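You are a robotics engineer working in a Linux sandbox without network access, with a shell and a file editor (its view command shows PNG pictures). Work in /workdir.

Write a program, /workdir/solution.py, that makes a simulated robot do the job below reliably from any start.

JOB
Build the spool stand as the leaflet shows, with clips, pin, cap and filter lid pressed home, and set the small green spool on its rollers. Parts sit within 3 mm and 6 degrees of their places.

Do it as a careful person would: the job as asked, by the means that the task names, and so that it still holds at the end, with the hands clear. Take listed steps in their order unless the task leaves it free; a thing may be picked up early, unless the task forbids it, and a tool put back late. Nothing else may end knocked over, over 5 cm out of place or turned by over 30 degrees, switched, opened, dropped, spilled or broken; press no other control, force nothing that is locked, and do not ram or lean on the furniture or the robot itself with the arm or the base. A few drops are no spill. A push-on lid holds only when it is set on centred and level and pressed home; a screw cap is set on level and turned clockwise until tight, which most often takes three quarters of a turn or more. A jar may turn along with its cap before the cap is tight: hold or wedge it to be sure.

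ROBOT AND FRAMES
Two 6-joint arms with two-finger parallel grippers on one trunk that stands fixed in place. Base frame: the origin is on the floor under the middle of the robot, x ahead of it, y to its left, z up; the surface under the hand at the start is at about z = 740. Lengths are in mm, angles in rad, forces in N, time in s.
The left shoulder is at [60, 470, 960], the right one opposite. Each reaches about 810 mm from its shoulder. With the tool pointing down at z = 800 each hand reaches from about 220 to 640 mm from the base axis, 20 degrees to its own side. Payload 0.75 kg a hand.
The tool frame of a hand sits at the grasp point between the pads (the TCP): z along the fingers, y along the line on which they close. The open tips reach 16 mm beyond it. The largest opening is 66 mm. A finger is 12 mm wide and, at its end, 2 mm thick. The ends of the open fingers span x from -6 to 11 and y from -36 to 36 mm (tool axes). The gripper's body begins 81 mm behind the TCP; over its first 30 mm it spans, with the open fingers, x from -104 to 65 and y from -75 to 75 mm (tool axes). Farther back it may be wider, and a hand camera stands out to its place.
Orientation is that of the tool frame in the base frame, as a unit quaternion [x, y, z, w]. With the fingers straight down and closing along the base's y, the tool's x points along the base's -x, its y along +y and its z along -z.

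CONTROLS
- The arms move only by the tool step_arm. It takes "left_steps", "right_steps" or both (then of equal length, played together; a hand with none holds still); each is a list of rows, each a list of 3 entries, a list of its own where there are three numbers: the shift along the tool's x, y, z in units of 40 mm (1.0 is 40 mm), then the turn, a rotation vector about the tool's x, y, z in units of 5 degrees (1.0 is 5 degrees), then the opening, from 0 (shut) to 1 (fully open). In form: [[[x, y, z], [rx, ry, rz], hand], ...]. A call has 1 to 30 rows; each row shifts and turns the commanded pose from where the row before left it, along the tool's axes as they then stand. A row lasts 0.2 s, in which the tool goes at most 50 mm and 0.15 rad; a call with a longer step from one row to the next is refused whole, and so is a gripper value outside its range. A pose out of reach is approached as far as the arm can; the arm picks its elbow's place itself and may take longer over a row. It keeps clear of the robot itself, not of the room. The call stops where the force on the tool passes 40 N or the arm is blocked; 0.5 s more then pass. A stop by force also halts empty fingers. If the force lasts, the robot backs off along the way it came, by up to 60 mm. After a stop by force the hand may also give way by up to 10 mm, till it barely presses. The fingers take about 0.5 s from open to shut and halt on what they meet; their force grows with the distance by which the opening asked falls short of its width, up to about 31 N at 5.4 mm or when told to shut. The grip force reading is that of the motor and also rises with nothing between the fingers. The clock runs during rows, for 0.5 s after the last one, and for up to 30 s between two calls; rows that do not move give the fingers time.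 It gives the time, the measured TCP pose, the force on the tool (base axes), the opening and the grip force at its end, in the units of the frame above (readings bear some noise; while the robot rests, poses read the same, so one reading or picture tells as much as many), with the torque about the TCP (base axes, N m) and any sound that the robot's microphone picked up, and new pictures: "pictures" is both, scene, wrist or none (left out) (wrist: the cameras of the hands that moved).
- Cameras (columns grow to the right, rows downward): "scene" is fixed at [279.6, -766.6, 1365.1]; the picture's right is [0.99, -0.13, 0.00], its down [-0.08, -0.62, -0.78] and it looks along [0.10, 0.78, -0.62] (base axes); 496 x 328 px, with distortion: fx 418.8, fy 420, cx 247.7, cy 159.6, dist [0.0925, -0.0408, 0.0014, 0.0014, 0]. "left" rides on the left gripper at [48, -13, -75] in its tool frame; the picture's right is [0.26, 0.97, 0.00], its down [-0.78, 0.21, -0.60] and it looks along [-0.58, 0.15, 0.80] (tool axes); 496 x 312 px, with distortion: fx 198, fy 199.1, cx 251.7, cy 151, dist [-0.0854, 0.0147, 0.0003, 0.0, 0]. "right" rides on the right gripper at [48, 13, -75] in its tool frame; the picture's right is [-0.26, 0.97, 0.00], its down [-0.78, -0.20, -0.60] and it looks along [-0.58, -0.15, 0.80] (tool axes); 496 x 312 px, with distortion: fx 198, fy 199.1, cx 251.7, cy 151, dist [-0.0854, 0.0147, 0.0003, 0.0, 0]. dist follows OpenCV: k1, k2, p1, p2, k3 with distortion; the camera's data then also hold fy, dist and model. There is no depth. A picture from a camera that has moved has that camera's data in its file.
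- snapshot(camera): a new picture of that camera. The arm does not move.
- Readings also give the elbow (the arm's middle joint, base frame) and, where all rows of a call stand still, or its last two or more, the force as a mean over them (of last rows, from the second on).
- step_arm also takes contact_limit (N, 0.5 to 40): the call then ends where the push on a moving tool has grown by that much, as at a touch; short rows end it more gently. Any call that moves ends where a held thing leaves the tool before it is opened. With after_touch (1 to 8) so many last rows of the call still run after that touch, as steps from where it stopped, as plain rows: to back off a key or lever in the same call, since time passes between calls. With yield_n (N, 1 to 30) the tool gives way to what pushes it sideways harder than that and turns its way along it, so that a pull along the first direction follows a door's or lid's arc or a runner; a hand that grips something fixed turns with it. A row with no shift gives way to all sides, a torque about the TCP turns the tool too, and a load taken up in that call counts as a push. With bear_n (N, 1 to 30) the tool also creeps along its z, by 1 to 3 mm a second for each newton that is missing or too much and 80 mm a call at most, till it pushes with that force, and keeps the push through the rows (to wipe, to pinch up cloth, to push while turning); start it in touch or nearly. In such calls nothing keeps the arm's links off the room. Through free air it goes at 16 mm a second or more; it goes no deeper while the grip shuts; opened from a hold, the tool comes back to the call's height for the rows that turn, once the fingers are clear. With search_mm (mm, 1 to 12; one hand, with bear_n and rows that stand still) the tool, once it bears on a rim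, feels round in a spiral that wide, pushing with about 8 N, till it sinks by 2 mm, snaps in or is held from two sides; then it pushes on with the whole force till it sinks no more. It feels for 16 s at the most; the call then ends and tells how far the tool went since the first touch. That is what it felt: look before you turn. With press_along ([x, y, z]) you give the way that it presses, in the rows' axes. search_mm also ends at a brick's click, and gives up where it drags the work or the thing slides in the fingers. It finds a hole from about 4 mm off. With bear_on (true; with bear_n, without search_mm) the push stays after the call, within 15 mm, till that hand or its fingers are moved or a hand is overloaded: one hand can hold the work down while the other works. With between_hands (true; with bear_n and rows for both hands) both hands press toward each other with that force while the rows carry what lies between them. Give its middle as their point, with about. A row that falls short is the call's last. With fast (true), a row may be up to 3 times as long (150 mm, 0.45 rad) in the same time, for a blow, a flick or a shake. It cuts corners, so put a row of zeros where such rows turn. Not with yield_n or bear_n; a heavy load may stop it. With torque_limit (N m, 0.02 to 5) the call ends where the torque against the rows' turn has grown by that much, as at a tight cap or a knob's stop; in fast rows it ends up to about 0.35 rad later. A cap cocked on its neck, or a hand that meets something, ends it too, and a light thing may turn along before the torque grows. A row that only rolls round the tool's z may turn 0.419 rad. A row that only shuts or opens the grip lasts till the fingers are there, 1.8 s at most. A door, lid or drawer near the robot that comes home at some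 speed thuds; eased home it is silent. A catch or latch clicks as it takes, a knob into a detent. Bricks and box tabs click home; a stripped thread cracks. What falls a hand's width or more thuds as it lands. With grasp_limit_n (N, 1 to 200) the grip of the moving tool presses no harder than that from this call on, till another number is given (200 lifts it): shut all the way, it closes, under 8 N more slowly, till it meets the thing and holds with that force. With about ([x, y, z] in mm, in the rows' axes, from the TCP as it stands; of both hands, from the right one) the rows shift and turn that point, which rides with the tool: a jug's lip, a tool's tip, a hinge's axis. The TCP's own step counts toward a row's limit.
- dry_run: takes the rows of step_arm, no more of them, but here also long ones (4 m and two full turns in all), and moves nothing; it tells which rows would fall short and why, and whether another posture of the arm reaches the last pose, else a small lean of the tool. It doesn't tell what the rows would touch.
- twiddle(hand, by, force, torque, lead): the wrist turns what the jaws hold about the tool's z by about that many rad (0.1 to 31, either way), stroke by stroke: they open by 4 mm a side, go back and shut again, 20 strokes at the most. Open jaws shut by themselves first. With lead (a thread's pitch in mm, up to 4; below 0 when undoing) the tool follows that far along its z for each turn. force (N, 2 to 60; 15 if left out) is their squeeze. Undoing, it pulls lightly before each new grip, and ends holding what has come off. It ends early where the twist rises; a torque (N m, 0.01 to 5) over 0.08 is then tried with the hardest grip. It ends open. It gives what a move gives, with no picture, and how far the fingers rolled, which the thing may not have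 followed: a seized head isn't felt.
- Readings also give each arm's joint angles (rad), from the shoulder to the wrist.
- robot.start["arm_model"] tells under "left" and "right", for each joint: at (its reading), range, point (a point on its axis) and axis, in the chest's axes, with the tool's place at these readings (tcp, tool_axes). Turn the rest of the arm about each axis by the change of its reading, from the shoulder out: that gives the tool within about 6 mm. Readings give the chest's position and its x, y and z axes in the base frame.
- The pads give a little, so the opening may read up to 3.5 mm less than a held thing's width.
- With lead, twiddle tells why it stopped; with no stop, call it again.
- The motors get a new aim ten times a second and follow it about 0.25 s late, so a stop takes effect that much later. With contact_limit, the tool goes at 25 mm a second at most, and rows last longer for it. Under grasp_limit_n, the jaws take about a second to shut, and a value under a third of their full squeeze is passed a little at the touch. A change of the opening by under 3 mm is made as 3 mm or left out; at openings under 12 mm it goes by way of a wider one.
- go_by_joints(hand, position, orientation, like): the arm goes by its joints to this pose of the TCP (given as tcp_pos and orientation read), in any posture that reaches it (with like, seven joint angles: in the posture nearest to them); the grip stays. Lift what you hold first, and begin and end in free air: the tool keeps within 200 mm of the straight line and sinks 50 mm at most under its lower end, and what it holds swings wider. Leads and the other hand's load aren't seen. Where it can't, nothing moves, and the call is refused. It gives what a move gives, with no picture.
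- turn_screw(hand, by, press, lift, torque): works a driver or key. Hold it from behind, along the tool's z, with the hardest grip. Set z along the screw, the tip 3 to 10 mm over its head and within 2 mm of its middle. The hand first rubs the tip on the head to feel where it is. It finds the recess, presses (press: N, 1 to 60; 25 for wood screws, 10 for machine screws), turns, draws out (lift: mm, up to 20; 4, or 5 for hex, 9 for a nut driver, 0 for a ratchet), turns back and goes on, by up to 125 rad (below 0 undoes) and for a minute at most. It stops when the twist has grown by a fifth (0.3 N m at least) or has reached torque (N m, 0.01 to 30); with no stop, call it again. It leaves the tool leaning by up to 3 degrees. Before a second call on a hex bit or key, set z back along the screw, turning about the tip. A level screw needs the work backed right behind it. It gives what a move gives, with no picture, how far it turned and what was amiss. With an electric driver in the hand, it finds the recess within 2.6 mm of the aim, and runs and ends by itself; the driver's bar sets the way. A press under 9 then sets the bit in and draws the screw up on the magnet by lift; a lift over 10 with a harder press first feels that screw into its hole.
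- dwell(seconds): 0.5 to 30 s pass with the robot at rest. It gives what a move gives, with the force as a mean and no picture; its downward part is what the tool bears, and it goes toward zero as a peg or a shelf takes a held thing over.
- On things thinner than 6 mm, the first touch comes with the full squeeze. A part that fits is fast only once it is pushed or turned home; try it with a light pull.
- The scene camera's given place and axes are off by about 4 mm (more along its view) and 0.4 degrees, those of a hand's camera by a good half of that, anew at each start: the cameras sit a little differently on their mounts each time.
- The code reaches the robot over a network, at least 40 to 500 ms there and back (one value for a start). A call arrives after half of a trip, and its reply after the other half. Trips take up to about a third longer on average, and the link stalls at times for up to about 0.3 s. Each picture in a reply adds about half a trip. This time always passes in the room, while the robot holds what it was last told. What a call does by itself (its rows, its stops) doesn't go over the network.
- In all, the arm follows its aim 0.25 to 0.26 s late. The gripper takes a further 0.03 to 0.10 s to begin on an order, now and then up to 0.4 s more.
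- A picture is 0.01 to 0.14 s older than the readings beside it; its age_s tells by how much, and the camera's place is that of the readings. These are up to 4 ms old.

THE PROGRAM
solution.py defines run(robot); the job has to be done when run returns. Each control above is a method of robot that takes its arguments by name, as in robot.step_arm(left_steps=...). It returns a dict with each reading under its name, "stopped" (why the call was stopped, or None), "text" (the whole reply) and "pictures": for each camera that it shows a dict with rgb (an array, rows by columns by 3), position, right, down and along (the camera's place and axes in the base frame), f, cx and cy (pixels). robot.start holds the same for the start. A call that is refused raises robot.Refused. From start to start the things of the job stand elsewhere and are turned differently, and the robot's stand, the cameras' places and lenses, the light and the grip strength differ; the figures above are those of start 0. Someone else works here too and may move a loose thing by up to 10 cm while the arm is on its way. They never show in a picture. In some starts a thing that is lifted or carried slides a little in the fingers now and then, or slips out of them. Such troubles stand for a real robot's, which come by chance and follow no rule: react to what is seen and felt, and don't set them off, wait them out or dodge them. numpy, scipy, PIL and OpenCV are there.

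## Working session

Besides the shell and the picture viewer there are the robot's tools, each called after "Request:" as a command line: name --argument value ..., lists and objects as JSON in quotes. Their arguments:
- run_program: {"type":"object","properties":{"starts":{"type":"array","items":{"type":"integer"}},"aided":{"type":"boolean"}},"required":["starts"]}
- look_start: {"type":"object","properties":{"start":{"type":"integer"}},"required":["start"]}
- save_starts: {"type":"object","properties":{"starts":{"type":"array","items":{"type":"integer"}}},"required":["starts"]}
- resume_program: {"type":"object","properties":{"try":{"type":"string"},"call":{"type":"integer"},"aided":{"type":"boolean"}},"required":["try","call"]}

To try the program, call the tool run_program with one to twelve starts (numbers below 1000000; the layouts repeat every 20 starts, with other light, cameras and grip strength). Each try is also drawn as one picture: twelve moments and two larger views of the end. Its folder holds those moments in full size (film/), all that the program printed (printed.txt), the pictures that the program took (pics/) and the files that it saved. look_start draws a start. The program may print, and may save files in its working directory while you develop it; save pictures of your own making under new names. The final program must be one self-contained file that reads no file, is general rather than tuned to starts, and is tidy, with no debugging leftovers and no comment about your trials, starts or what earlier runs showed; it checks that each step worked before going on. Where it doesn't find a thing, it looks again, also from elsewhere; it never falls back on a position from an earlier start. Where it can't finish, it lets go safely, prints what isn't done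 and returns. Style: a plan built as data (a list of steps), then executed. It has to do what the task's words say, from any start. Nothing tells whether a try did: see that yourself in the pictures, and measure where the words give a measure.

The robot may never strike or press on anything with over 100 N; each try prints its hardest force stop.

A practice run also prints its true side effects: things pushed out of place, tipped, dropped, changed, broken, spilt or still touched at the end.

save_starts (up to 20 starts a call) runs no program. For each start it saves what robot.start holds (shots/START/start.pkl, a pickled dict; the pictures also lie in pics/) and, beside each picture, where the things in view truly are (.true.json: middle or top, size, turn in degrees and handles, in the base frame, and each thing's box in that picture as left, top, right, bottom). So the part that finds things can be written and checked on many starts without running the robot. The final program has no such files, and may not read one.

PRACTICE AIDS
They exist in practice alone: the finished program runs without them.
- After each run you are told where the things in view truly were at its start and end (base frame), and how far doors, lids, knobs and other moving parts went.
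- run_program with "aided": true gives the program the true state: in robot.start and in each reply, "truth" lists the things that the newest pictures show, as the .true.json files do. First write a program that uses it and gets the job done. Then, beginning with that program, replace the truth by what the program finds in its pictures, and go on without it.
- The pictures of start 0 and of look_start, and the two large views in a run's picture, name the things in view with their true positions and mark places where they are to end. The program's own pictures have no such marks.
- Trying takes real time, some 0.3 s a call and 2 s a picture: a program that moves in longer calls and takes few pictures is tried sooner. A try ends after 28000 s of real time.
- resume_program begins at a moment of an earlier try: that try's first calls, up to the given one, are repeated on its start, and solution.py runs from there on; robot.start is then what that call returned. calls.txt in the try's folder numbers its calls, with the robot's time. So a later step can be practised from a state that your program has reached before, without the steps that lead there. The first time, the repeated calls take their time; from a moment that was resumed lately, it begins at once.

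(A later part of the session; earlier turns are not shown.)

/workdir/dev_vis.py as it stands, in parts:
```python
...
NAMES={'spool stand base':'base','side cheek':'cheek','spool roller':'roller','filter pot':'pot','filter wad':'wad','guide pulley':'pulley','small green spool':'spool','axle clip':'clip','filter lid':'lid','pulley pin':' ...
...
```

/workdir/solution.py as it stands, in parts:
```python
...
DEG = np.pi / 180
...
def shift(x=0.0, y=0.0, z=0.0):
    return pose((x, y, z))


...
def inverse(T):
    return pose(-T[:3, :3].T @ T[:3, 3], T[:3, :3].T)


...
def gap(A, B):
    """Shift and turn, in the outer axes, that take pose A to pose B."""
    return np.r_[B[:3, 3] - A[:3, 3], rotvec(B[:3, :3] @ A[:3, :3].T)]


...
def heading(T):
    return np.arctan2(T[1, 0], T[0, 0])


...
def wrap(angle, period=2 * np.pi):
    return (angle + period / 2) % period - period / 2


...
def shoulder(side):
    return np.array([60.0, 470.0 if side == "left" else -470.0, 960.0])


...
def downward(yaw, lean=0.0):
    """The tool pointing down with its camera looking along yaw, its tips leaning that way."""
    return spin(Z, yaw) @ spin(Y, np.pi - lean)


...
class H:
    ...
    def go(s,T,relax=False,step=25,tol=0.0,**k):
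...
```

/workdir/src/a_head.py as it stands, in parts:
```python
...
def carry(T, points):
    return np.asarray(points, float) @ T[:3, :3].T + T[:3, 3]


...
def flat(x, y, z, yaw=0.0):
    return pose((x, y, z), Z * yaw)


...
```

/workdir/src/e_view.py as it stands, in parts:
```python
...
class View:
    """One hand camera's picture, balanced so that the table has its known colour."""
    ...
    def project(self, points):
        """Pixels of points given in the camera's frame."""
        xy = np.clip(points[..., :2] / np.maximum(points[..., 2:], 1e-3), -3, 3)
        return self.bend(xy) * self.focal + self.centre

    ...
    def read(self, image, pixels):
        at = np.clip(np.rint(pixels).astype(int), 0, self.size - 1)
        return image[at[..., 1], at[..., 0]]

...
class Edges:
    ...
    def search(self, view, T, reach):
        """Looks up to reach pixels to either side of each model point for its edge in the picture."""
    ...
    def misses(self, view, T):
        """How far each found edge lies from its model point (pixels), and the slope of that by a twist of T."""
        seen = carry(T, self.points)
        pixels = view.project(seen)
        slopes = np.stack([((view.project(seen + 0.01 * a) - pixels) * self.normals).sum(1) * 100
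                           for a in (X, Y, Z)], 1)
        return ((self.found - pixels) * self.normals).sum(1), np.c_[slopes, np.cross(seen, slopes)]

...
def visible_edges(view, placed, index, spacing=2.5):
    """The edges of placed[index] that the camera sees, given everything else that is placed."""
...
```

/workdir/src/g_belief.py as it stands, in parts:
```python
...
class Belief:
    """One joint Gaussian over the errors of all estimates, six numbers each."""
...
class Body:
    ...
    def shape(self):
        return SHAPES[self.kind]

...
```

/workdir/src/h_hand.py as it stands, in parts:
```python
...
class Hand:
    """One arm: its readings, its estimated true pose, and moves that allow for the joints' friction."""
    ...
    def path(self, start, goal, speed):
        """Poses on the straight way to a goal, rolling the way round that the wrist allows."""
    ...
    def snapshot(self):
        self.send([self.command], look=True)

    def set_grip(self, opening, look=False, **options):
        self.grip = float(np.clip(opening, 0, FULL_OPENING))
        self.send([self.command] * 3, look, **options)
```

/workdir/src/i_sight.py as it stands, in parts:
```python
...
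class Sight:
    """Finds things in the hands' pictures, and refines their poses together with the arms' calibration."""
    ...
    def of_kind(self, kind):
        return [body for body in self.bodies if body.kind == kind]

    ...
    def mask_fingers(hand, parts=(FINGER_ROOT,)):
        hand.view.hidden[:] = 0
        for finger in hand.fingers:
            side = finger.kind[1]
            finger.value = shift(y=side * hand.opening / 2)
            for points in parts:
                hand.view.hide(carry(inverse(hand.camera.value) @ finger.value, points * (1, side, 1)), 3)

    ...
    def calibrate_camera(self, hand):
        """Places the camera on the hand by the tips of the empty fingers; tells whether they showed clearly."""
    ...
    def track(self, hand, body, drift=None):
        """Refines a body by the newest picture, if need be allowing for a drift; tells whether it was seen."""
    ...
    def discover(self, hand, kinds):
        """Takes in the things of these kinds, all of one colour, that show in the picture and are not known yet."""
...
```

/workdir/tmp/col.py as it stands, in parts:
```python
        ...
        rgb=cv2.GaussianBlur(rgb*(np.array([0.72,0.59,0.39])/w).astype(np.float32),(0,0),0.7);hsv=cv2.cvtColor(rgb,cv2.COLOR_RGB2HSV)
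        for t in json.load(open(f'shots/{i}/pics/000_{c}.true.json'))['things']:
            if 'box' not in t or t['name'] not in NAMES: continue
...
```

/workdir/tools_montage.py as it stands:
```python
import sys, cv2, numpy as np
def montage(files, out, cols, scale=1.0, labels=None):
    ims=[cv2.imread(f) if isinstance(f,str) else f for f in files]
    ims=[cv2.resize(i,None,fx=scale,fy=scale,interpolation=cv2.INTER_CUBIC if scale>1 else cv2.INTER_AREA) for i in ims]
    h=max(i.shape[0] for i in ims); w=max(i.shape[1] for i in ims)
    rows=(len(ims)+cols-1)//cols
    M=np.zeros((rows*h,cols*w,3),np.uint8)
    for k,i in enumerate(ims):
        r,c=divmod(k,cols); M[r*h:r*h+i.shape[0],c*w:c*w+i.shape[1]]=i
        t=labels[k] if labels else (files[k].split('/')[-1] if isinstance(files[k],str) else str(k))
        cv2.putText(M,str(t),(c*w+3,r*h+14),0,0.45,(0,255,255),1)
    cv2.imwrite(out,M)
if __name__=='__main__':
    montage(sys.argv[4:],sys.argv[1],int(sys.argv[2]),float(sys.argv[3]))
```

```bash
cd /workdir && cat dev_vis.py dev_draw.py tmp/replay.py tmp/reach.py; cat shots/0/pics/000_scene.true.json | head -c 2500; ls shots/0 shots/0/pics
```

```text
import glob,pickle,sys,time,json
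for f in sorted(glob.glob('/workdir/src/[a-y]*.py')): exec(compile(open(f).read(),f,'exec'))
from tools_montage import montage
np.set_printoptions(suppress=True,precision=2,linewidth=170)
NAMES={'spool stand base':'base','side cheek':'cheek','spool roller':'roller','filter pot':'pot','filter wad':'wad','guide pulley':'pulley','small green spool':'spool','axle clip':'clip','filter lid':'lid','pulley pin':'holder','pin cap':'cap'}
def start_truth(i):
    T={}
    for c in ['scene','left','right']:
        for t in json.load(open(f'/workdir/shots/{i%20}/pics/000_{c}.true.json'))['things']:
            if t['name'] in NAMES: T[(t['name'],tuple(t['centre']))]=(NAMES[t['name']],flat(*t['centre'][:2],REST_HEIGHT.get(NAMES[t['name']],744),t['yaw']*DEG))
    return list(T.values())
def error_of(b,truth):
    c=[T for k,T in truth if k==b.kind]
    if not c: return np.full(4,np.nan)
    T=min(c,key=lambda T:np.linalg.norm(T[:3,3]-b.position))
    return np.r_[b.position-T[:3,3],wrap(heading(b.pose)-heading(T),SYMMETRY.get(b.kind,1e-3)*DEG)/DEG]
exec(open('/workdir/dev_draw.py').read())
def draw(hand,sightings,scale=2,hidden=True):
    v=hand.view;im=(np.clip(v.light,0,1)**(1/2.4)*255).astype(np.uint8)[...,::-1].copy()
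    im=cv2.resize(im,None,fx=scale,fy=scale,interpolation=cv2.INTER_CUBIC)
    if hidden:
        c,_=cv2.findContours(v.hidden,cv2.RETR_LIST,cv2.CHAIN_APPROX_SIMPLE);cv2.polylines(im,[k*scale for k in c],True,(120,120,0),1)
    for b,e in sightings:
        T=inverse(hand.camera.pose)@b.pose;px=v.project(carry(T,e.points))
        good=(np.abs(e.misses(v,T)[0])<1)&(e.strength>0.1) if e.strength is not None else np.ones(len(px),bool)
        for p,g in zip(px,good): cv2.circle(im,tuple(int(a) for a in np.rint(((p+0.5)*scale-0.5)*8)),6,(0,255,0) if g else (0,0,255),-1,cv2.LINE_AA,3)
    return im[::-1,::-1].copy()
exec(open('dev_vis.py').read())
class R: pass
ims=[]
for st in (114,212,317):
  L=pickle.load(open(f'runs/008_start{st}/log.pkl','rb'));truth=start_truth(st)
  bel=Belief();S=Sight(bel);t=time.time()
  for side in ('right','left'):
    Lg=[l['r'] for l in L if l['tag']=='cal' and l['side']==side];r=R();r.start=Lg[0];h=Hand(r,side,bel);out=[]
    for i in list(range(6))+list(range(18,23)):
        h.take(Lg[i]);msg=''
        if i<1: msg+='cam%d '%S.calibrate_camera(h)
        for b in S.bodies:
            if (b.kind=='base')==(i<18) and np.linalg.norm(b.position-h.position)<250:
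                S.worth=S.surprise=0;okk=S.track(h,b,SHOVED)
                if S.worth or okk: msg+='%s%s%d/%d '%(b.kind[:2],'+' if okk else '-',S.worth*100,S.surprise)
                if not okk and S.worth: ims.append(draw(h,S.sightings,1))
        new=[]
        if not S.of_kind('base'): new+=S.discover(h,['base'])
        if i>=18:
            for ks in ((['clip'],['pot','lid'],['wad','cap'],['pulley'],['holder']) if side=='right' else (['cheek'],['roller'],['spool'])): new+=S.discover(h,ks)
        out.append(msg+' '.join('NEW %s%d'%(b.kind,b.worth*100) for b in new))
    print(st,side,' | '.join(out),'off',h.offsets.value/DEG)
  print('%.0fs'%(time.time()-t),' '.join('%s%s'%(b.kind,error_of(b,truth)[[0,1,3]].round(1)) for b in S.bodies))
if ims: montage(ims[:12],'tmp/a.png',4,1.0)
exec(open('dev_vis.py').read())
from scipy.spatial import ConvexHull
SH={'L':np.array([60,470.]),'R':np.array([60,-470.])}
REACH=590
def lean(side,p,dirs):
    d=p-SH[side];best=np.full(len(p),60.)
    for u in dirs:
        if u is None: u=unit(d)
        for l in np.arange(45,-1,-1.5):
            okk=np.linalg.norm(d-200*np.sin(l*DEG)*u,axis=1)<REACH
            best=np.where(okk,np.minimum(best,l),best)
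    return best
for i in range(20):
    B=start_truth(i);base=[T for k,T in B if k=='base'][0];trays=[T for k,T in B if k=='tray']
    cor=lambda T,a,b:carry(T,[[a,b,0],[a,-b,0],[-a,b,0],[-a,-b,0]])[:,:2]
    H=ConvexHull(np.vstack([cor(T,125,125) for T in trays]+[cor(base,122,50)])).equations
    G=np.array(np.meshgrid(np.arange(300,520,8.),np.arange(-150,200,8.),np.arange(0,360,10)*DEG)).reshape(3,-1).T
    ux=np.c_[np.cos(G[:,2]),np.sin(G[:,2])];uy=ux[:,::-1]*(-1,1);at=lambda a,b:G[:,:2]+a*ux+b*uy
    ok=np.ones(len(G),bool)
    for a in np.linspace(-120,120,9):
        for b in (-48,0,48):
            p=at(a,b);ok&=(p@H[:,:2].T+H[:,2]<12).all(1)&(p[:,0]<560)
            for T in trays: ok&=np.abs(carry(inverse(T),np.c_[p,0*p[:,0]])[:,:2]).max(1)>125+12
    G=G[ok];ux=ux[ok];uy=uy[ok]
    ch=np.max([lean('L',at(-47.5,s*34),[ux,-ux]) for s in (1,-1)],0)
    ro=np.max([lean('L',at(-47.5+s*38,0),[None]) for s in (1,-1)],0)
    cl=np.max([lean('R',at(-47.5+s*38,t*34),[ux,-ux,uy,-uy]) for s in (1,-1) for t in (1,-1)],0)
    po=lean('R',at(51.5,0),[None]);pi=lean('R',at(100.5,0),[None]);sp=lean('L',at(-47.5,0),[ux,-ux])
    c1=np.max([ch,ro,cl,po,pi],0);k=np.argmin(c1+0.05*(ch+ro+cl+po+pi))
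    c2=np.max([cl,po,pi,sp*0.4],0);j=np.argmin(c2+0.05*(cl+po+pi))
    f=lambda k:'(%3.0f %4.0f %3.0f) ch %2.0f ro %2.0f cl %2.0f pot %2.0f pin %2.0f sp %2.0f'%(*G[k,:2],G[k,2]/DEG,ch[k],ro[k],cl[k],po[k],pi[k],sp[k])
    print(i,'base (%3.0f %4.0f %4.0f)'%(*base[:2,3],heading(base)/DEG),'| one',f(k),'| B',f(j))
{"time_s": 0.0, "things": [{"name": "spool stand base", "centre": [432.0, 56.0, 750.0], "size": [245.0, 100.0, 20.0], "yaw": 91.0, "tilt": 0, "foot_top_z": [740.0, 760.0], "box": [239, 112, 295, 179]}, {"name": "side cheek", "centre": [369.0, 394.0, 770.0], "size": [99.0, 8.0, 52.0], "yaw": -84.0, "tilt": 0, "foot_top_z": [744.0, 796.0], "box": [223, 59, 230, 80]}, {"name": "spool roller", "centre": [399.0, 308.0, 758.0], "size": [28.0, 28.0, 80.0], "yaw": -84.0, "tilt": 90, "foot_top_z": [743.0, 773.0], "box": [226, 85, 253, 97]}, {"name": "side cheek", "centre": [428.0, 401.0, 770.0], "size": [99.0, 8.0, 52.0], "yaw": -84.0, "tilt": 0, "foot_top_z": [744.0, 796.0]}, {"name": "spool roller", "centre": [405.0, 253.0, 758.0], "size": [28.0, 28.0, 80.0], "yaw": -84.0, "tilt": 90, "foot_top_z": [743.0, 773.0], "box": [230, 95, 251, 106]}, {"name": "filter pot", "centre": [434.0, -185.0, 761.0], "size": [30.0, 30.0, 34.0], "yaw": -75.0, "tilt": 0, "foot_top_z": [744.0, 778.0], "box": [277, 198, 294, 220]}, {"name": "filter wad", "centre": [452.0, -252.0, 759.0], "size": [22.0, 22.0, 30.0], "yaw": -75.0, "tilt": 0, "foot_top_z": [744.0, 774.0], "box": [295, 225, 308, 244]}, {"name": "guide pulley", "centre": [525.0, -233.0, 751.0], "size": [32.0, 32.0, 14.0], "yaw": -75.0, "tilt": 0, "foot_top_z": [744.0, 758.0], "box": [327, 218, 345, 235]}, {"name": "small green spool", "centre": [519.0, 357.0, 814.0], "size": [140.0, 45.0, 140.0], "yaw": -84.0, "tilt": 1, "foot_top_z":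 [742.0, 886.0], "box": [265, 38, 294, 88]}, {"name": "axle clip", "centre": [360.0, -199.0, 756.0], "size": [18.0, 14.0, 24.0], "yaw": -75.0, "tilt": 0, "foot_top_z": [744.0, 768.0], "box": [245, 211, 255, 224]}, {"name": "axle clip", "centre": [374.0, -252.0, 756.0], "size": [18.0, 14.0, 24.0], "yaw": -75.0, "tilt": 0, "foot_top_z": [744.0, 768.0], "box": [256, 231, 267, 245]}, {"name": "axle clip", "centre": [388.0, -305.0, 756.0], "size": [18.0, 14.0, 24.0], "yaw": -75.0, "tilt": 0, "foot_top_z": [744.0, 768.0], "box": [268, 252, 279, 267]}, {"name": "axle clip", "centre": [402.0, -358.0, 756.0], "size": [18.0, 14.0, 24.0], "yaw": -75.0, "tilt": 0, "foot_top_z": [744.0, 768.0], "box": [281, 277, 293, 294]}, {"name": "filter lid", "centre": [471.0, -325.0, 752.0], "size": [36.0, 36.0, 16.0], "yaw": -75.0, "tilt": 0, "foot_top_z": [744.0, 760.0], "box": [311, 257, 332, 280]}, {"name": "pulley pin", "centre": [507.0, -166.0, 764.0], "size": [8.0, 8.0, 40.0], "yaw": -75.0, "tilt": 0, "foot_top_shots/0:
pics
start.pkl

shots/0/pics:
000_left.json
000_left.png
000_left.true.json
000_right.json
000_right.png
000_right.true.json
000_scene.json
000_scene.png
000_scene.true.json
```

View /workdir/start0/pics/000_scene.png

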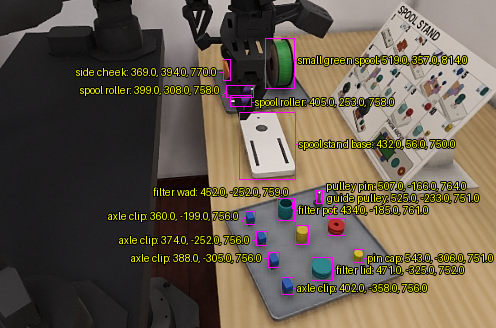

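```bash
cd /workdir && cat > tmp/top.py <<'E'
exec(open('dev_vis.py').read())
ims=[];seen=set()
for i in range(20):
    im=np.full((300,620,3),255,np.uint8);P=lambda p:(int((640-p[1])/2),int((780-p[0])/2))
    T={}
    for c in ['scene','left','right']:
        for t in json.load(open(f'shots/{i}/pics/000_{c}.true.json'))['things']: T[(t['name'],tuple(t['centre']))]=t
    for t in T.values():
        if t['name'] not in NAMES and (t['name'] not in seen or i<4): print(i,{k:v for k,v in t.items() if k!='box'})
        seen.add(t['name'])
        F=flat(*t['centre'],t['yaw']*DEG);a,b,c=t['size']
        if t['name']=='spool roller': b=80
        if t['tilt']>5 and t['name'] not in NAMES: b=max(b,100)
        q=carry(F,[[a/2,b/2,0],[a/2,-b/2,0],[-a/2,-b/2,0],[-a/2,b/2,0]])
        cv2.polylines(im,[np.array([P(p) for p in q])],True,(0,0,0) if t['name'] in NAMES else (200,100,0),1)
        if 'base' in t['name']: cv2.circle(im,P(carry(F,[51,0,0])),7,(0,0,255),1)
    for s in (470,-470): cv2.circle(im,P((60,s)),295,(0,160,0),1)
    cv2.putText(im,str(i),(5,20),0,0.7,(0,0,0),2);ims.append(im)
montage(ims,'tmp/a.png',4,0.7)
E
python3 tmp/top.py | cut -c1-220
```

```text
16 {'name': 'spool stand fittings tray', 'centre': [463.0, -248.0, 748.0], 'size': [250.0, 250.0, 16.0], 'yaw': -88.0, 'tilt': 0, 'foot_top_z': [740.0, 756.0]}
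```

View /workdir/tmp/a.png

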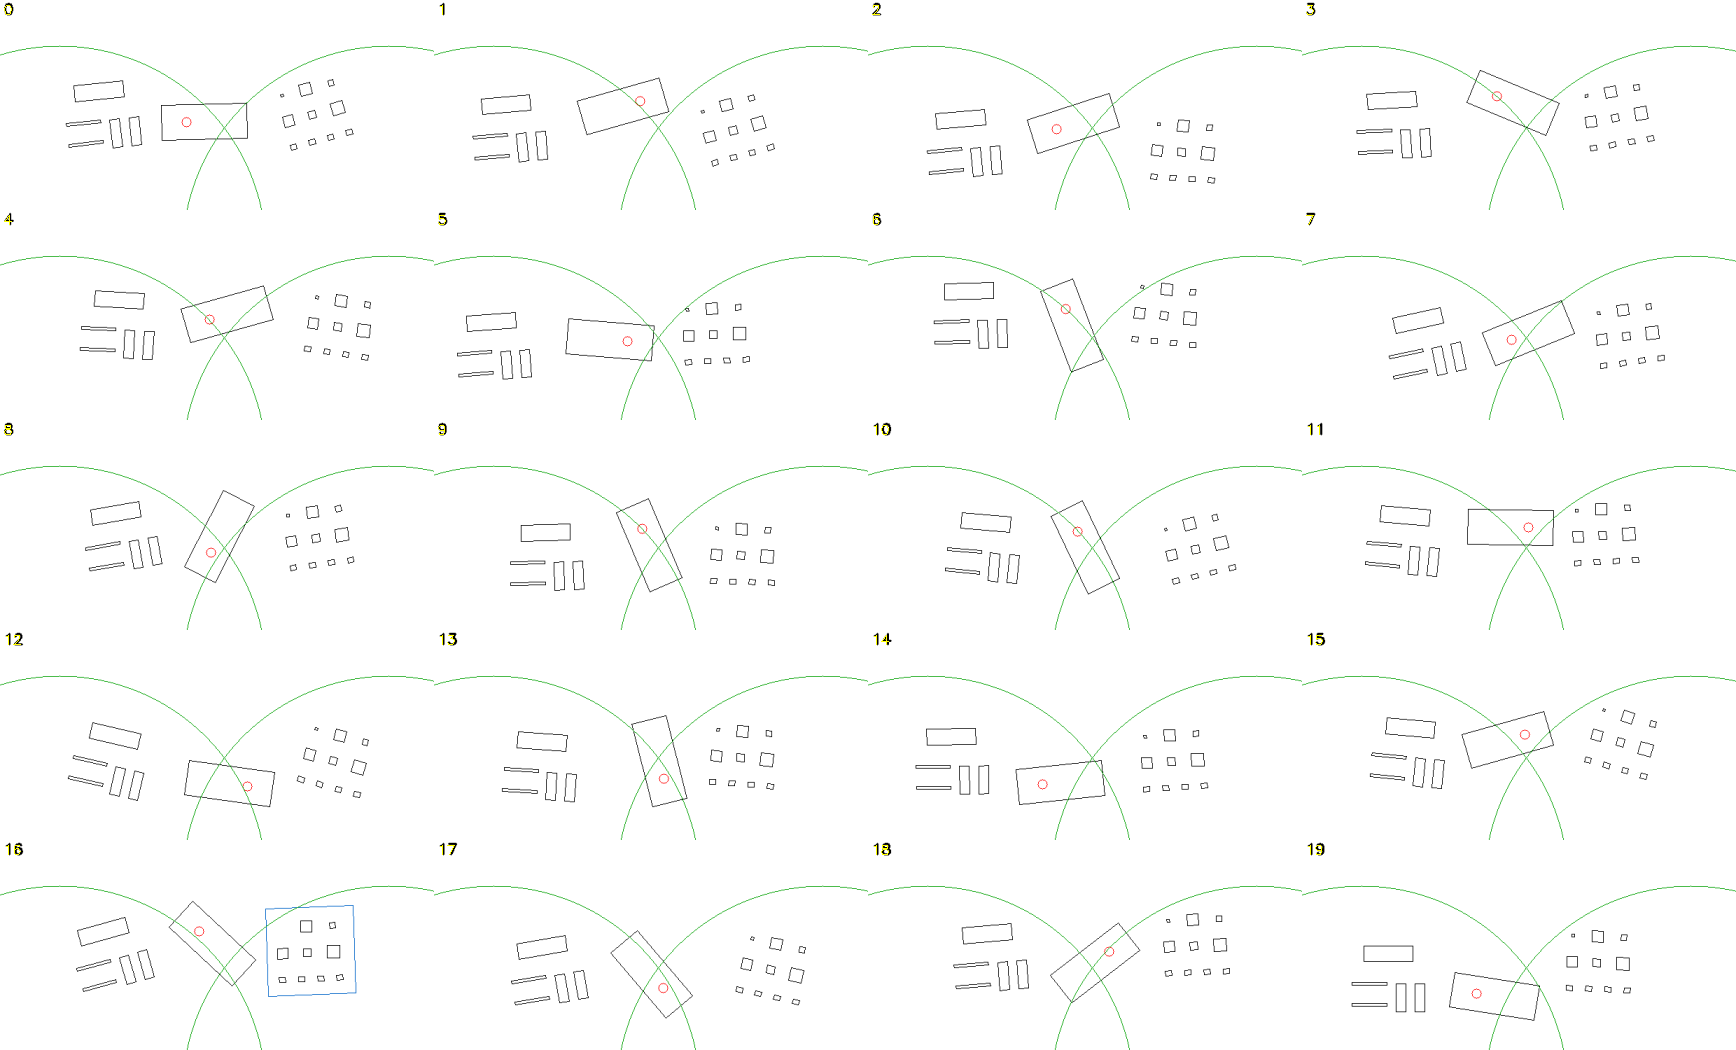

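```bash
cd /workdir && df -h . | tail -1 && mkdir -p dev && cat > dev/harness.py <<'E'


# ================================================================ DEV HARNESS
import io, pickle, time, traceback, os
np.set_printoptions(suppress=True, precision=1, linewidth=170)


class Tap:
    def __init__(self, robot, calls=0):
        self._robot, self.calls, self.pics, self.last = robot, calls, 0, robot.start

    def __getattr__(self, name):
        f = getattr(self._robot, name)
        if name not in ("step_arm", "dwell", "go_by_joints", "snapshot", "dry_run", "twiddle"):
            return f

        def call(*a, **k):
            self.calls += 1
            r = f(*a, **k)
            self.last = r
            self.pics += len(r.get("pictures") or {})
            return r
        return call


class Pk(pickle.Pickler):
    def persistent_id(self, o):
        if isinstance(o, Tap) or type(o).__name__ == 'NoRobot':
            return ("robot", "")
        if isinstance(o, type) and globals().get(o.__name__) is o and o.__module__ == __name__:
            return ("cls", o.__name__)
        return None


class NoRobot:
    calls = 0


def dump(obj, name):
    with open(name, "wb") as f:
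        Pk(f, 4).dump(obj)


def load(name, robot=None):
    class Un(pickle.Unpickler):
        def persistent_load(self, p):
            return (robot or NoRobot()) if p[0] == "robot" else globals()[p[1]]
    with open(name, "rb") as f:
        return Un(f).load()


def _view_state(v):
    d = dict(v.__dict__)
    d["light"] = np.float16(d["light"])
    return d


def _view_restore(v, d):
    v.__dict__.update(d)
    v.light = np.float32(v.light)


View.__getstate__, View.__setstate__ = _view_state, _view_restore
Hand.__getstate__ = lambda h: {**h.__dict__, "reply": {k: v for k, v in h.reply.items() if k != "pictures"}}


def draw(hand, sightings, scale=2, hidden=True):
    v = hand.view
    im = (np.clip(v.light, 0, 1) ** (1 / 2.4) * 255).astype(np.uint8)[..., ::-1].copy()
    im = cv2.resize(im, None, fx=scale, fy=scale, interpolation=cv2.INTER_CUBIC)
    for b, e in sightings:
        T = inverse(hand.camera.pose) @ b.pose
        px = v.project(carry(T, e.points))
        good = (np.abs(e.misses(v, T)[0]) < 1) & (e.strength > 0.1) if e.strength is not None else np.ones(len(px), bool)
        for p, g in zip(px, good):
            cv2.circle(im, tuple(int(a) for a in np.rint(((p + 0.5) * scale - 0.5) * 8)), 6, (0, 255, 0) if g else (0, 0, 255), -1, cv2.LINE_AA, 3)
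    return im[::-1, ::-1].copy()


def overlay(sight, hand, scale=2, bodies=None):
    out = []
    sight.mask_fingers(hand)
    for b in (sight.bodies if bodies is None else bodies):
        placed = sight.placed(hand, b)
        if carry(placed[0][1], b.shape.middle)[2] > 10:
            e = visible_edges(hand.view, placed, 0)
            if len(e.points) > 1:
                e.search(hand.view, placed[0][1], 2)
                out.append((b, e))
    return draw(hand, out, scale)


def shot(shop, hand, tag, state=False):
    name = "v%04d_%s" % (hand.robot.calls, tag)
    cv2.imwrite(name + ".jpg", overlay(shop.sight, hand), [cv2.IMWRITE_JPEG_QUALITY, 88])
    if state:
        dump(shop, name + ".pkl")


def fmt(g):
    return "[%.1f %.1f %.1f | %.1f %.1f %.1f]" % (*g[:3], *(np.asarray(g[3:]) / DEG))


def raw(hand, tag):
    cv2.imwrite("r%04d_%s.png" % (hand.robot.calls, tag), hand.reply["pictures"][hand.side]["rgb"][::-1, ::-1, 2::-1])
E
cat > dev_vis.py <<'E'
import glob,pickle,sys,time,json
for f in sorted(glob.glob('/workdir/src/[a-y]*.py'))+['/workdir/dev/harness.py']: exec(compile(open(f).read(),f,'exec'))
from tools_montage import montage
np.set_printoptions(suppress=True,precision=2,linewidth=170)
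NAMES={'spool stand base':'base','side cheek':'cheek','spool roller':'roller','filter pot':'pot','filter wad':'wad','guide pulley':'pulley','small green spool':'spool','axle clip':'clip','filter lid':'lid','pulley pin':'holder','pin cap':'cap'}
def start_truth(i):
    T={}
    for c in ['scene','left','right']:
        for t in json.load(open(f'/workdir/shots/{i%20}/pics/000_{c}.true.json'))['things']:
            if t['name'] in NAMES: T[(t['name'],tuple(t['centre']))]=(NAMES[t['name']],flat(*t['centre'][:2],REST_HEIGHT.get(NAMES[t['name']],744),t['yaw']*DEG))
    return list(T.values())
def error_of(b,truth):
    c=[T for k,T in truth if k==b.kind]
    if not c: return np.full(4,np.nan)
    T=min(c,key=lambda T:np.linalg.norm(T[:3,3]-b.position))
    return np.r_[b.position-T[:3,3],wrap(heading(b.pose)-heading(T),SYMMETRY.get(b.kind,1e-3)*DEG)/DEG]
E
cat > build.sh <<'E'
#!/bin/bash
# build.sh experiment.py : library + harness + experiment -> solution.py
cd /workdir && cat src/[a-y]*.py dev/harness.py "$1" > solution.py && python3 -c "import ast;ast.parse(open('solution.py').read())" && wc -l solution.py
E
chmod +x build.sh; cat tools_montage.py
cat > src/k_shop.py <<'E'
# ---------------------------------------------------------------- the workshop

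FAMILIES = (("base",), ("cheek",), ("roller",), ("spool",), ("clip",), ("pot", "lid"), ("wad", "cap"), ("pulley",),
            ("holder",))
CRUISE_Z = 950.0


def viewpoint(hand, target, height, swing, lean=-10 * DEG):
    """A tool pose whose camera looks at a point from this height, swung aside from the shoulder's line of sight."""
    away = target - shoulder(hand.side)
    camera = downward(np.arctan2(away[1], away[0]) + swing, lean) @ hand.camera.value
    camera[:3, 3] = target + camera[:3, 2] * height / camera[2, 2]
    return camera @ inverse(hand.camera.value)


class Shop:
    def __init__(self, robot):
        self.belief = Belief()
        self.sight = Sight(self.belief)
        self.hands = {side: Hand(robot, side, self.belief) for side in ("left", "right")}


E
cat > dev/e1.py <<'E'


def run(robot):
    robot = Tap(robot)
    shop = Shop(robot)
    S = shop.sight
    print('can read', os.path.exists('/workdir/runs'), os.getcwd(), __name__)
    L, R = shop.hands["left"], shop.hands["right"]
    for h in (L, R):
        print('cam', S.calibrate_camera(h), fmt(gap(h.mount, h.camera.value)))
    park = lambda h: h.go(shift(330, 330 if h.side == 'left' else -330, 1000) @ downward(0), speed=200)
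    park(R)
    for h, sgn in ((L, 1), (R, -1)):
        views = [((420, 50), 300, 0), ((420, 50), 220, 40 * sgn), ((420, 50), 220, -30 * sgn), ((420, 50), 180, 10 * sgn),
                 ((430, 300 * sgn), 260, 0), ((480, 330 * sgn), 260, 40), ((430, 300 * sgn), 240, -40)]
        for (x, y), height, swing in views:
            T = viewpoint(h, np.array([x, y, 750.]), height, swing * DEG)
            ok = h.go(T, speed=200, look=True)
            msg = '%s %s %d err %s ' % (h.side, T[:3, 3], ok, fmt(gap(T, h.pose)))
            dump(shop, 's%03d.pkl' % robot.calls)
            t = time.process_time()
            for b in S.bodies:
                S.worth = 0
                if np.linalg.norm(b.position - h.position) < 400:
                    okk = S.track(h, b, SHOVED)
                    msg += '%s%s%d ' % (b.kind[:2], '+' if okk else '-', S.worth * 100)
            for ks in FAMILIES:
                if ks == ('base',) and S.of_kind('base') or ks != ('base',) and abs(y) < 100:
                    continue
                msg += ''.join(' NEW %s%d' % (b.kind, b.worth * 100) for b in S.discover(h, ks))
            print(msg, '%.1fs' % (time.process_time() - t))
            shot(shop, h, 'survey')
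        print('offsets', h.offsets.value / DEG)
        park(h)
    for b in S.bodies:
        print(b.kind, b.position, '%.1f' % (heading(b.pose) / DEG))
    dump(shop, 'ck%03d.pkl' % robot.calls)
    R.go(shift(330, -70, 1010) @ downward(90 * DEG, 50 * DEG))
    for yaw in (-90, 0, 90):
        L.go(shift(330, 130, 900) @ downward(yaw * DEG))
        for op in (66, 15):
            L.set_grip(op)
            R.snapshot()
            raw(R, 'body')
            dump(shop, 'b%03d.pkl' % robot.calls)
E
./build.sh dev/e1.py
```

```text
/dev/vda        252G  1.7G   80G   2% /
import sys, cv2, numpy as np
def montage(files, out, cols, scale=1.0, labels=None):
    ims=[cv2.imread(f) if isinstance(f,str) else f for f in files]
    ims=[cv2.resize(i,None,fx=scale,fy=scale,interpolation=cv2.INTER_CUBIC if scale>1 else cv2.INTER_AREA) for i in ims]
    h=max(i.shape[0] for i in ims); w=max(i.shape[1] for i in ims)
    rows=(len(ims)+cols-1)//cols
    M=np.zeros((rows*h,cols*w,3),np.uint8)
    for k,i in enumerate(ims):
        r,c=divmod(k,cols); M[r*h:r*h+i.shape[0],c*w:c*w+i.shape[1]]=i
        t=labels[k] if labels else (files[k].split('/')[-1] if isinstance(files[k],str) else str(k))
        cv2.putText(M,str(t),(c*w+3,r*h+14),0,0.45,(0,255,255),1)
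    cv2.imwrite(out,M)
if __name__=='__main__':
    montage(sys.argv[4:],sys.argv[1],int(sys.argv[2]),float(sys.argv[3]))
1141 solution.py
```

Request:
run_program --starts '[2]' --aided true

```text
start 2: the program ran to its end; ended at 79 s after 33 calls; force stops 0; side effects: none; picture: runs/012_start2/film.png
truly, at the start (base frame, mm): spool stand base middle [427.0, 53.0, 750.0], turned 108.0 degrees; side cheek middle [290.0, 416.0, 770.0], turned -85.0 degrees; spool roller middle [317.0, 329.0, 758.0], turned -85.0 degrees; side cheek middle [350.0, 421.0, 770.0], turned -85.0 degrees; spool roller middle [322.0, 274.0, 758.0], turned -85.0 degrees; filter pot middle [350.0, -186.0, 761.0], turned -94.0 degrees; filter wad middle [345.0, -256.0, 759.0], turned -94.0 degrees; guide pulley middle [420.0, -261.0, 751.0], turned -94.0 degrees; small green spool middle [439.0, 375.0, 814.0], turned -85.0 degrees; axle clip middle [275.0, -177.0, 756.0], turned -94.0 degrees; axle clip middle [272.0, -231.0, 756.0], turned -94.0 degrees; axle clip middle [268.0, -286.0, 756.0], turned -94.0 degrees; axle clip middle [265.0, -341.0, 756.0], turned -94.0 degrees; filter lid middle [341.0, -331.0, 752.0], turned -94.0 degrees; pulley pin middle [425.0, -191.0, 764.0], turned -94.0 degrees; pin cap middle [415.0, -336.0, 751.0], turned -94.0 degrees
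truly, at the end (base frame, mm): spool stand base middle [427.0, 53.0, 750.0], turned 108.0 degrees; side cheek middle [290.0, 416.0, 770.0], turned -85.0 degrees; spool roller middle [317.0, 329.0, 758.0], turned -85.0 degrees; side cheek middle [350.0, 421.0, 770.0], turned -85.0 degrees; spool roller middle [322.0, 274.0, 758.0], turned -85.0 degrees; filter pot middle [350.0, -186.0, 761.0], turned -94.0 degrees; filter wad middle [345.0, -256.0, 759.0], turned -94.0 degrees; guide pulley middle [420.0, -261.0, 751.0], turned -94.0 degrees; small green spool middle [439.0, 375.0, 814.0], turned -85.0 degrees; axle clip middle [275.0, -177.0, 756.0], turned -94.0 degrees; axle clip middle [272.0, -231.0, 756.0], turned -94.0 degrees; axle clip middle [268.0, -286.0, 756.0], turned -94.0 degrees; axle clip middle [265.0, -341.0, 756.0], turned -94.0 degrees; filter lid middle [341.0, -331.0, 752.0], turned -94.0 degrees; pulley pin middle [425.0, -191.0, 764.0], turned -94.0 degrees; pin cap middle [415.0, -336.0, 751.0], turned -94.0 degrees
can read True /workdir/runs/012_start2 <run_path>
cam True [-1.0 -1.8 0.3 | -0.1 0.0 0.0]
cam True [-1.3 -2.6 2.9 | 0.2 0.1 -0.2]
left [319.9 109.3 967.4] 1 err [0.3 -2.2 3.1 | -0.8 -0.4 0.4]  NEW base97 1.9s
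left [345.3  38.5 887.4] 1 err [-0.9 3.5 -2.4 | 0.7 0.0 -0.5] ba+100  0.1s
left [383.5 116.3 887.4] 1 err [2.4 -2.1 1.6 | -0.7 0.2 0.5] ba+96  0.1s
left [368.7  70.5 847.4] 1 err [-2.1 0.1 -1.0 | 0.7 -0.1 -0.8] ba+99  0.1s
left [334.5 310.5 927.4] 1 err [0.5 2.8 1.3 | -1.1 -0.8 0.5] ba+100  NEW cheek84 NEW cheek80 NEW roller76 NEW roller79 NEW spool90 1.2s
left [406.4 268.3 927.4] 1 err [-5.3 -1.7 -5.8 | 0.5 1.1 -0.6] ba+95 ch+94 ch+92 ro+85 ro+68 sp+99  0.5s
left [371.2 362.1 907.5] 1 err [2.3 -2.8 3.5 | -0.5 -0.6 0.8] ba+100 ch+64 ch+95 ro+75 ro+80 sp+95  0.5s
offsets [ 0.3 -0.1 -0.2 -4.1 -2.9 -1.6]
right [323.2 -17.9 970.1] 1 err [1.3 1.2 -3.8 | -0.9 -0.1 0.2] ba+100 ro+86  0.2s
right [342.7  56.7 890.1] 0 err [-7.7 -54.7 55.4 | 2.6 1.0 30.6] ba-0 ro-0 ro-0  0.2s
right [387.2 -20.3 890.1] 1 err [-3.6 -5.3 -8.3 | -0.7 0.9 -0.3] ba+100 ro+83 ro+82  0.2s
right [368.   26.1 850.1] 1 err [-8.8 -16.3 -2.7 | -0.2 -0.4 0.4] ba+100 ro-0 ro-0 sp-0  0.2s
right [ 332.2 -306.9  930.2] 1 err [18.8 12.6 14.5 | 1.8 -1.9 -0.7]  NEW clip91 NEW clip85 NEW clip79 NEW lid81 NEW wad77 NEW cap73 NEW pulley85 NEW holder64 1.4s
right [ 402.6 -390.1  930.1] 1 err [-5.6 -2.9 -3.0 | -0.3 1.3 -0.1] cl-0 cl-0 cl+81 li+97 wa-0 ca+95 pu+94 ho+80  NEW clip90 NEW holder64 0.7s
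right [ 359.  -248.3  910.1] 1 err [-4.6 -0.4 -1.2 | -0.6 0.4 0.9] ba+90 cl+80 cl-0 cl+87 li+100 wa+92 ca+100 pu+96 ho-0 cl+80 ho-0  NEW pot85 NEW holder37 NEW holder42 NEW holder37 0.9s
offsets [-2.1  0.1 -0.7  4.1 -0.6 -2.3]
base [437.1  51.  760.1] 108.5
cheek [359.6 419.  743.9] 94.9
cheek [299.2 413.7 744. ] 94.8
roller [326.8 326.7 758.1] 94.8
roller [331.5 272.  757.9] 94.4
spool [448.9 373.  814.1] 94.7
clip [ 278.1 -229.3  744. ] 85.1
clip [ 281.8 -173.8  744. ] 86.3
clip [ 274.1 -285.1  744.1] 86.8
lid [ 347.3 -330.4  744. ] 6.8
wad [ 352.1 -254.7  743.9] -1.4
cap [ 422.7 -335.4  743.8] -0.0
pulley [ 428.2 -259.7  744. ] 0.0
holder [ 432.6 -189.3  744. ] -0.4
clip [ 270.5 -340.5  744. ] 85.7
holder [ 274.2 -285.   744. ] -1.4
pot [ 357.6 -183.8  744. ] 4.5
holder [ 274.6 -266.4  744. ] 2.0
holder [ 270.7 -323.9  744. ] 5.9
holder [ 420.  -326.8  744. ] 0.5
```

```bash
cd /workdir && cut -c1-260 runs/012_start2/calls.txt | sed -n 10,17p; python3 - <<'E'
exec(open('dev_vis.py').read())
s=load('runs/012_start2/s012.pkl');h=s.hands['right'];print(h.reply['text'][:900]);print(h.joints)
fs=sorted(glob.glob('runs/012_start2/r0*.png'));montage(fs,'tmp/a.png',3,1.3)
E
```

```text
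10 28.9 s step_arm
11 30.4 s step_arm
12 32.8 s step_arm
13 35.2 s step_arm
14 38.3 s step_arm
15 41.7 s step_arm
16 45.4 s step_arm
17 48.1 s step_arm
time_s: 32.8
left_tcp_pos: [326.4, 349.9, 1001.5]
left_orientation: [0.026, 0.999, 0.043, -0.006]
left_contact_force: [1.4, 0.9, -2.1]
left_torque: [0.0, 0.06, -0.08]
left_opening: 65.9
left_finger_force: 0.2
left_joint angles: [0.473, -0.168, 0.0, 1.958, -0.073, 1.4, 0.435]
left_elbow: [68.0, 466.0, 1266.0]
right_tcp_pos: [376.2, -23.9, 880.2]
right_orientation: [-0.669, 0.733, -0.096, -0.074]
right_contact_force: [-1.2, 0.2, -5.0]
right_torque: [-0.02, 0.06, -0.09]
right_opening: 65.9
right_finger_force: 0.0
right_joint angles: [1.007, 0.998, 0.0, 0.567, -0.148, 1.772, -0.489]
right_elbow: [211.8, -229.9, 1072.1]
right joints allow a turn about the tool's z of: [3.491, -2.443]
chest position: [0.0, 0.1, 960.1]
chest axes: [[1.0, 0.0, 0.0], [0.0, 1.0, 0.0], [0.0, 0.0, 1.0]]
[ 1.01  1.    0.57 -0.15  1.77 -0.49]
```

View /workdir/tmp/a.png

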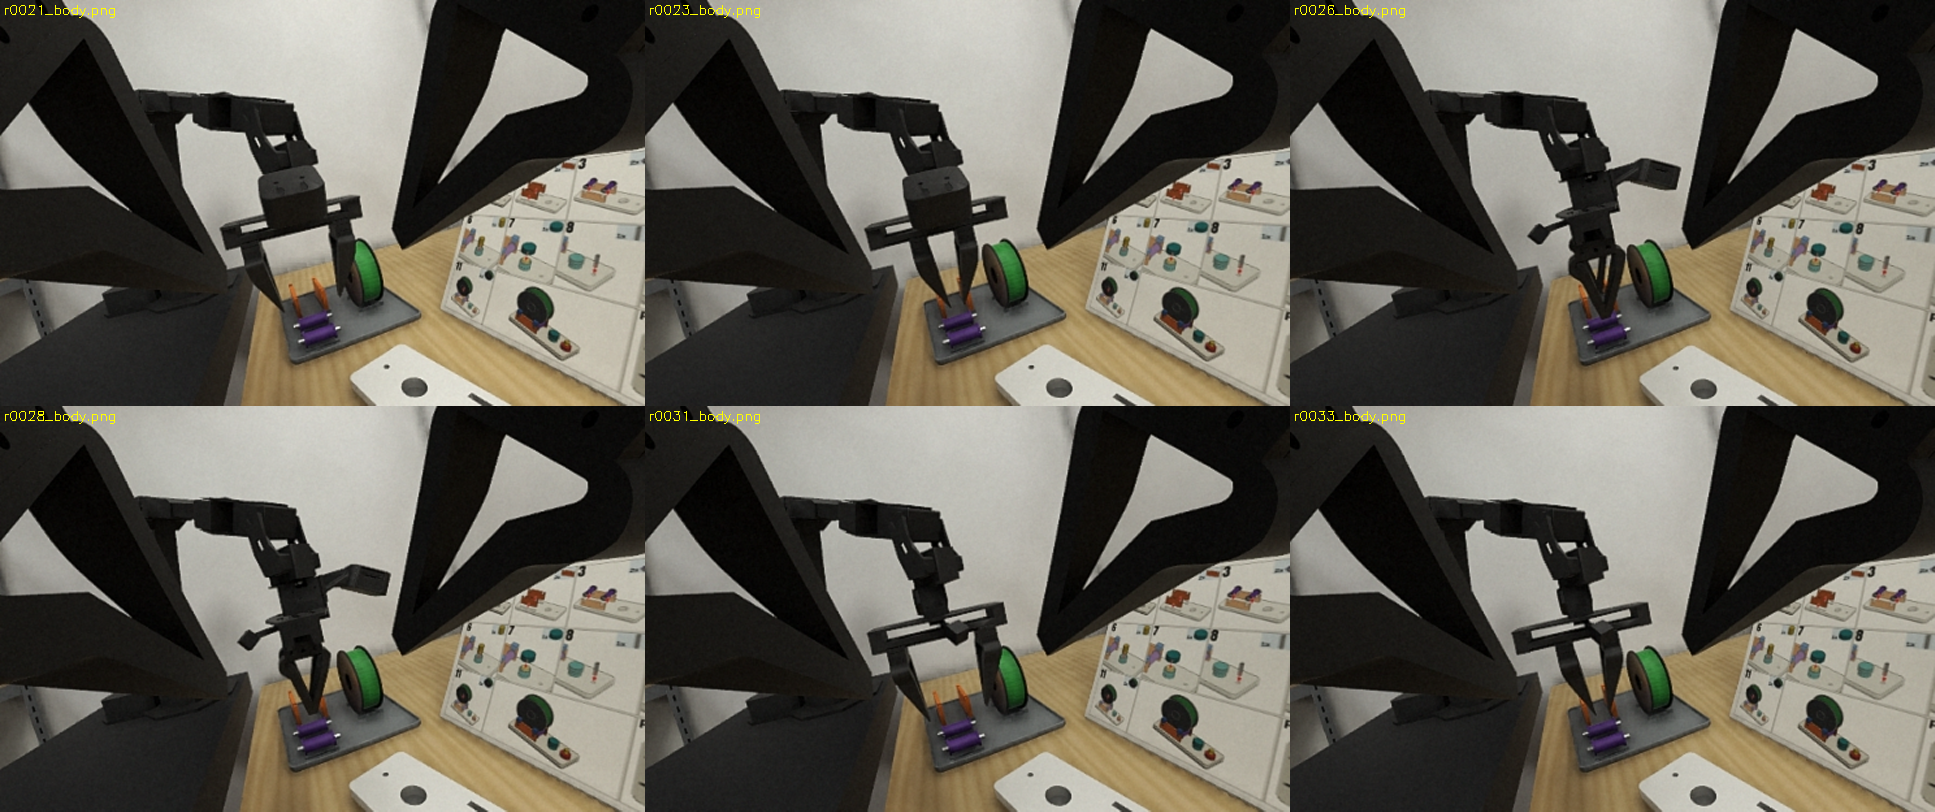

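```bash
cd /workdir && python3 - <<'E'
exec(open('dev_vis.py').read())
s=load('runs/012_start2/s011.pkl');h=s.hands['right'];t=h.reply['text'];print(h.reply['stopped'],'|',t[:400],'...',t[-300:]);print(h.joints, h.command[:3,3])
boxes=[((-22,22),(-75,75),(-100,-80)),((30,66),(-25,25),(-95,-66)),((-104,0),(-32,32),(-150,-108)),((-25,25),(-30,30),(-200,-100))]
ims=[]
for n in (21,26,31):
    s=load('runs/012_start2/b%03d.pkl'%n);L,R=s.hands['left'],s.hands['right']
    im=cv2.resize(cv2.imread('runs/012_start2/r%04d_body.png'%n)[::-1,::-1],None,fx=4,fy=4,interpolation=cv2.INTER_CUBIC)
    im=((im/255.)**0.6*255).astype(np.uint8)
    T=inverse(R.camera.pose)@L.pose
    P=lambda p:tuple(int(a) for a in (R.view.project(carry(T,p))+0.5)*4)
    for b,col in zip(boxes,[(0,255,0),(0,0,255),(255,0,0),(0,255,255)]):
        c=box(*b).corners
        for i in range(8):
            for k in (1,2,4):
                if not i&k: cv2.line(im,P(c[i]),P(c[i|k]),col,1)
    for sd in (1,-1):
        for p in FINGER_TIP*(1,sd,1)+(0,33*sd,0): cv2.circle(im,P(p),2,(255,0,255),-1)
    ims.append(im[::-1,::-1][230:980,620:1260].copy())
montage(ims,'tmp/a.png',3,1)
E
```

```text
None | time_s: 30.4
left_tcp_pos: [326.0, 350.2, 1001.1]
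left_orientation: [0.026, 0.999, 0.044, -0.007]
left_contact_force: [2.2, 0.7, -2.4]
left_torque: [0.02, 0.06, -0.12]
left_opening: 65.9
left_finger_force: 0.0
left_joint angles: [0.473, -0.168, 0.0, 1.96, -0.073, 1.4, 0.433]
left_elbow: [68.0, 466.0, 1266.0]
right_tcp_pos: [326.8, 3.1, 941.8]
right_orientation: [-0.382, 0.92, -0.045, -0.076]
right ... .9, 1067.0]
right hand out of reach, approached as far as the arm can: row 2 (row 2: the arm is stretched; short by 11.0 mm and 0.07 rad)
right joints allow a turn about the tool's z of: [2.793, -3.316]
chest position: [0.0, 0.1, 960.1]
chest axes: [[1.0, 0.0, 0.0], [0.0, 1.0, 0.0], [0.0, 0.0, 1.0]]
[1.05 1.01 0.33 0.02 1.98 0.27] [322.14   3.34 941.95]
```

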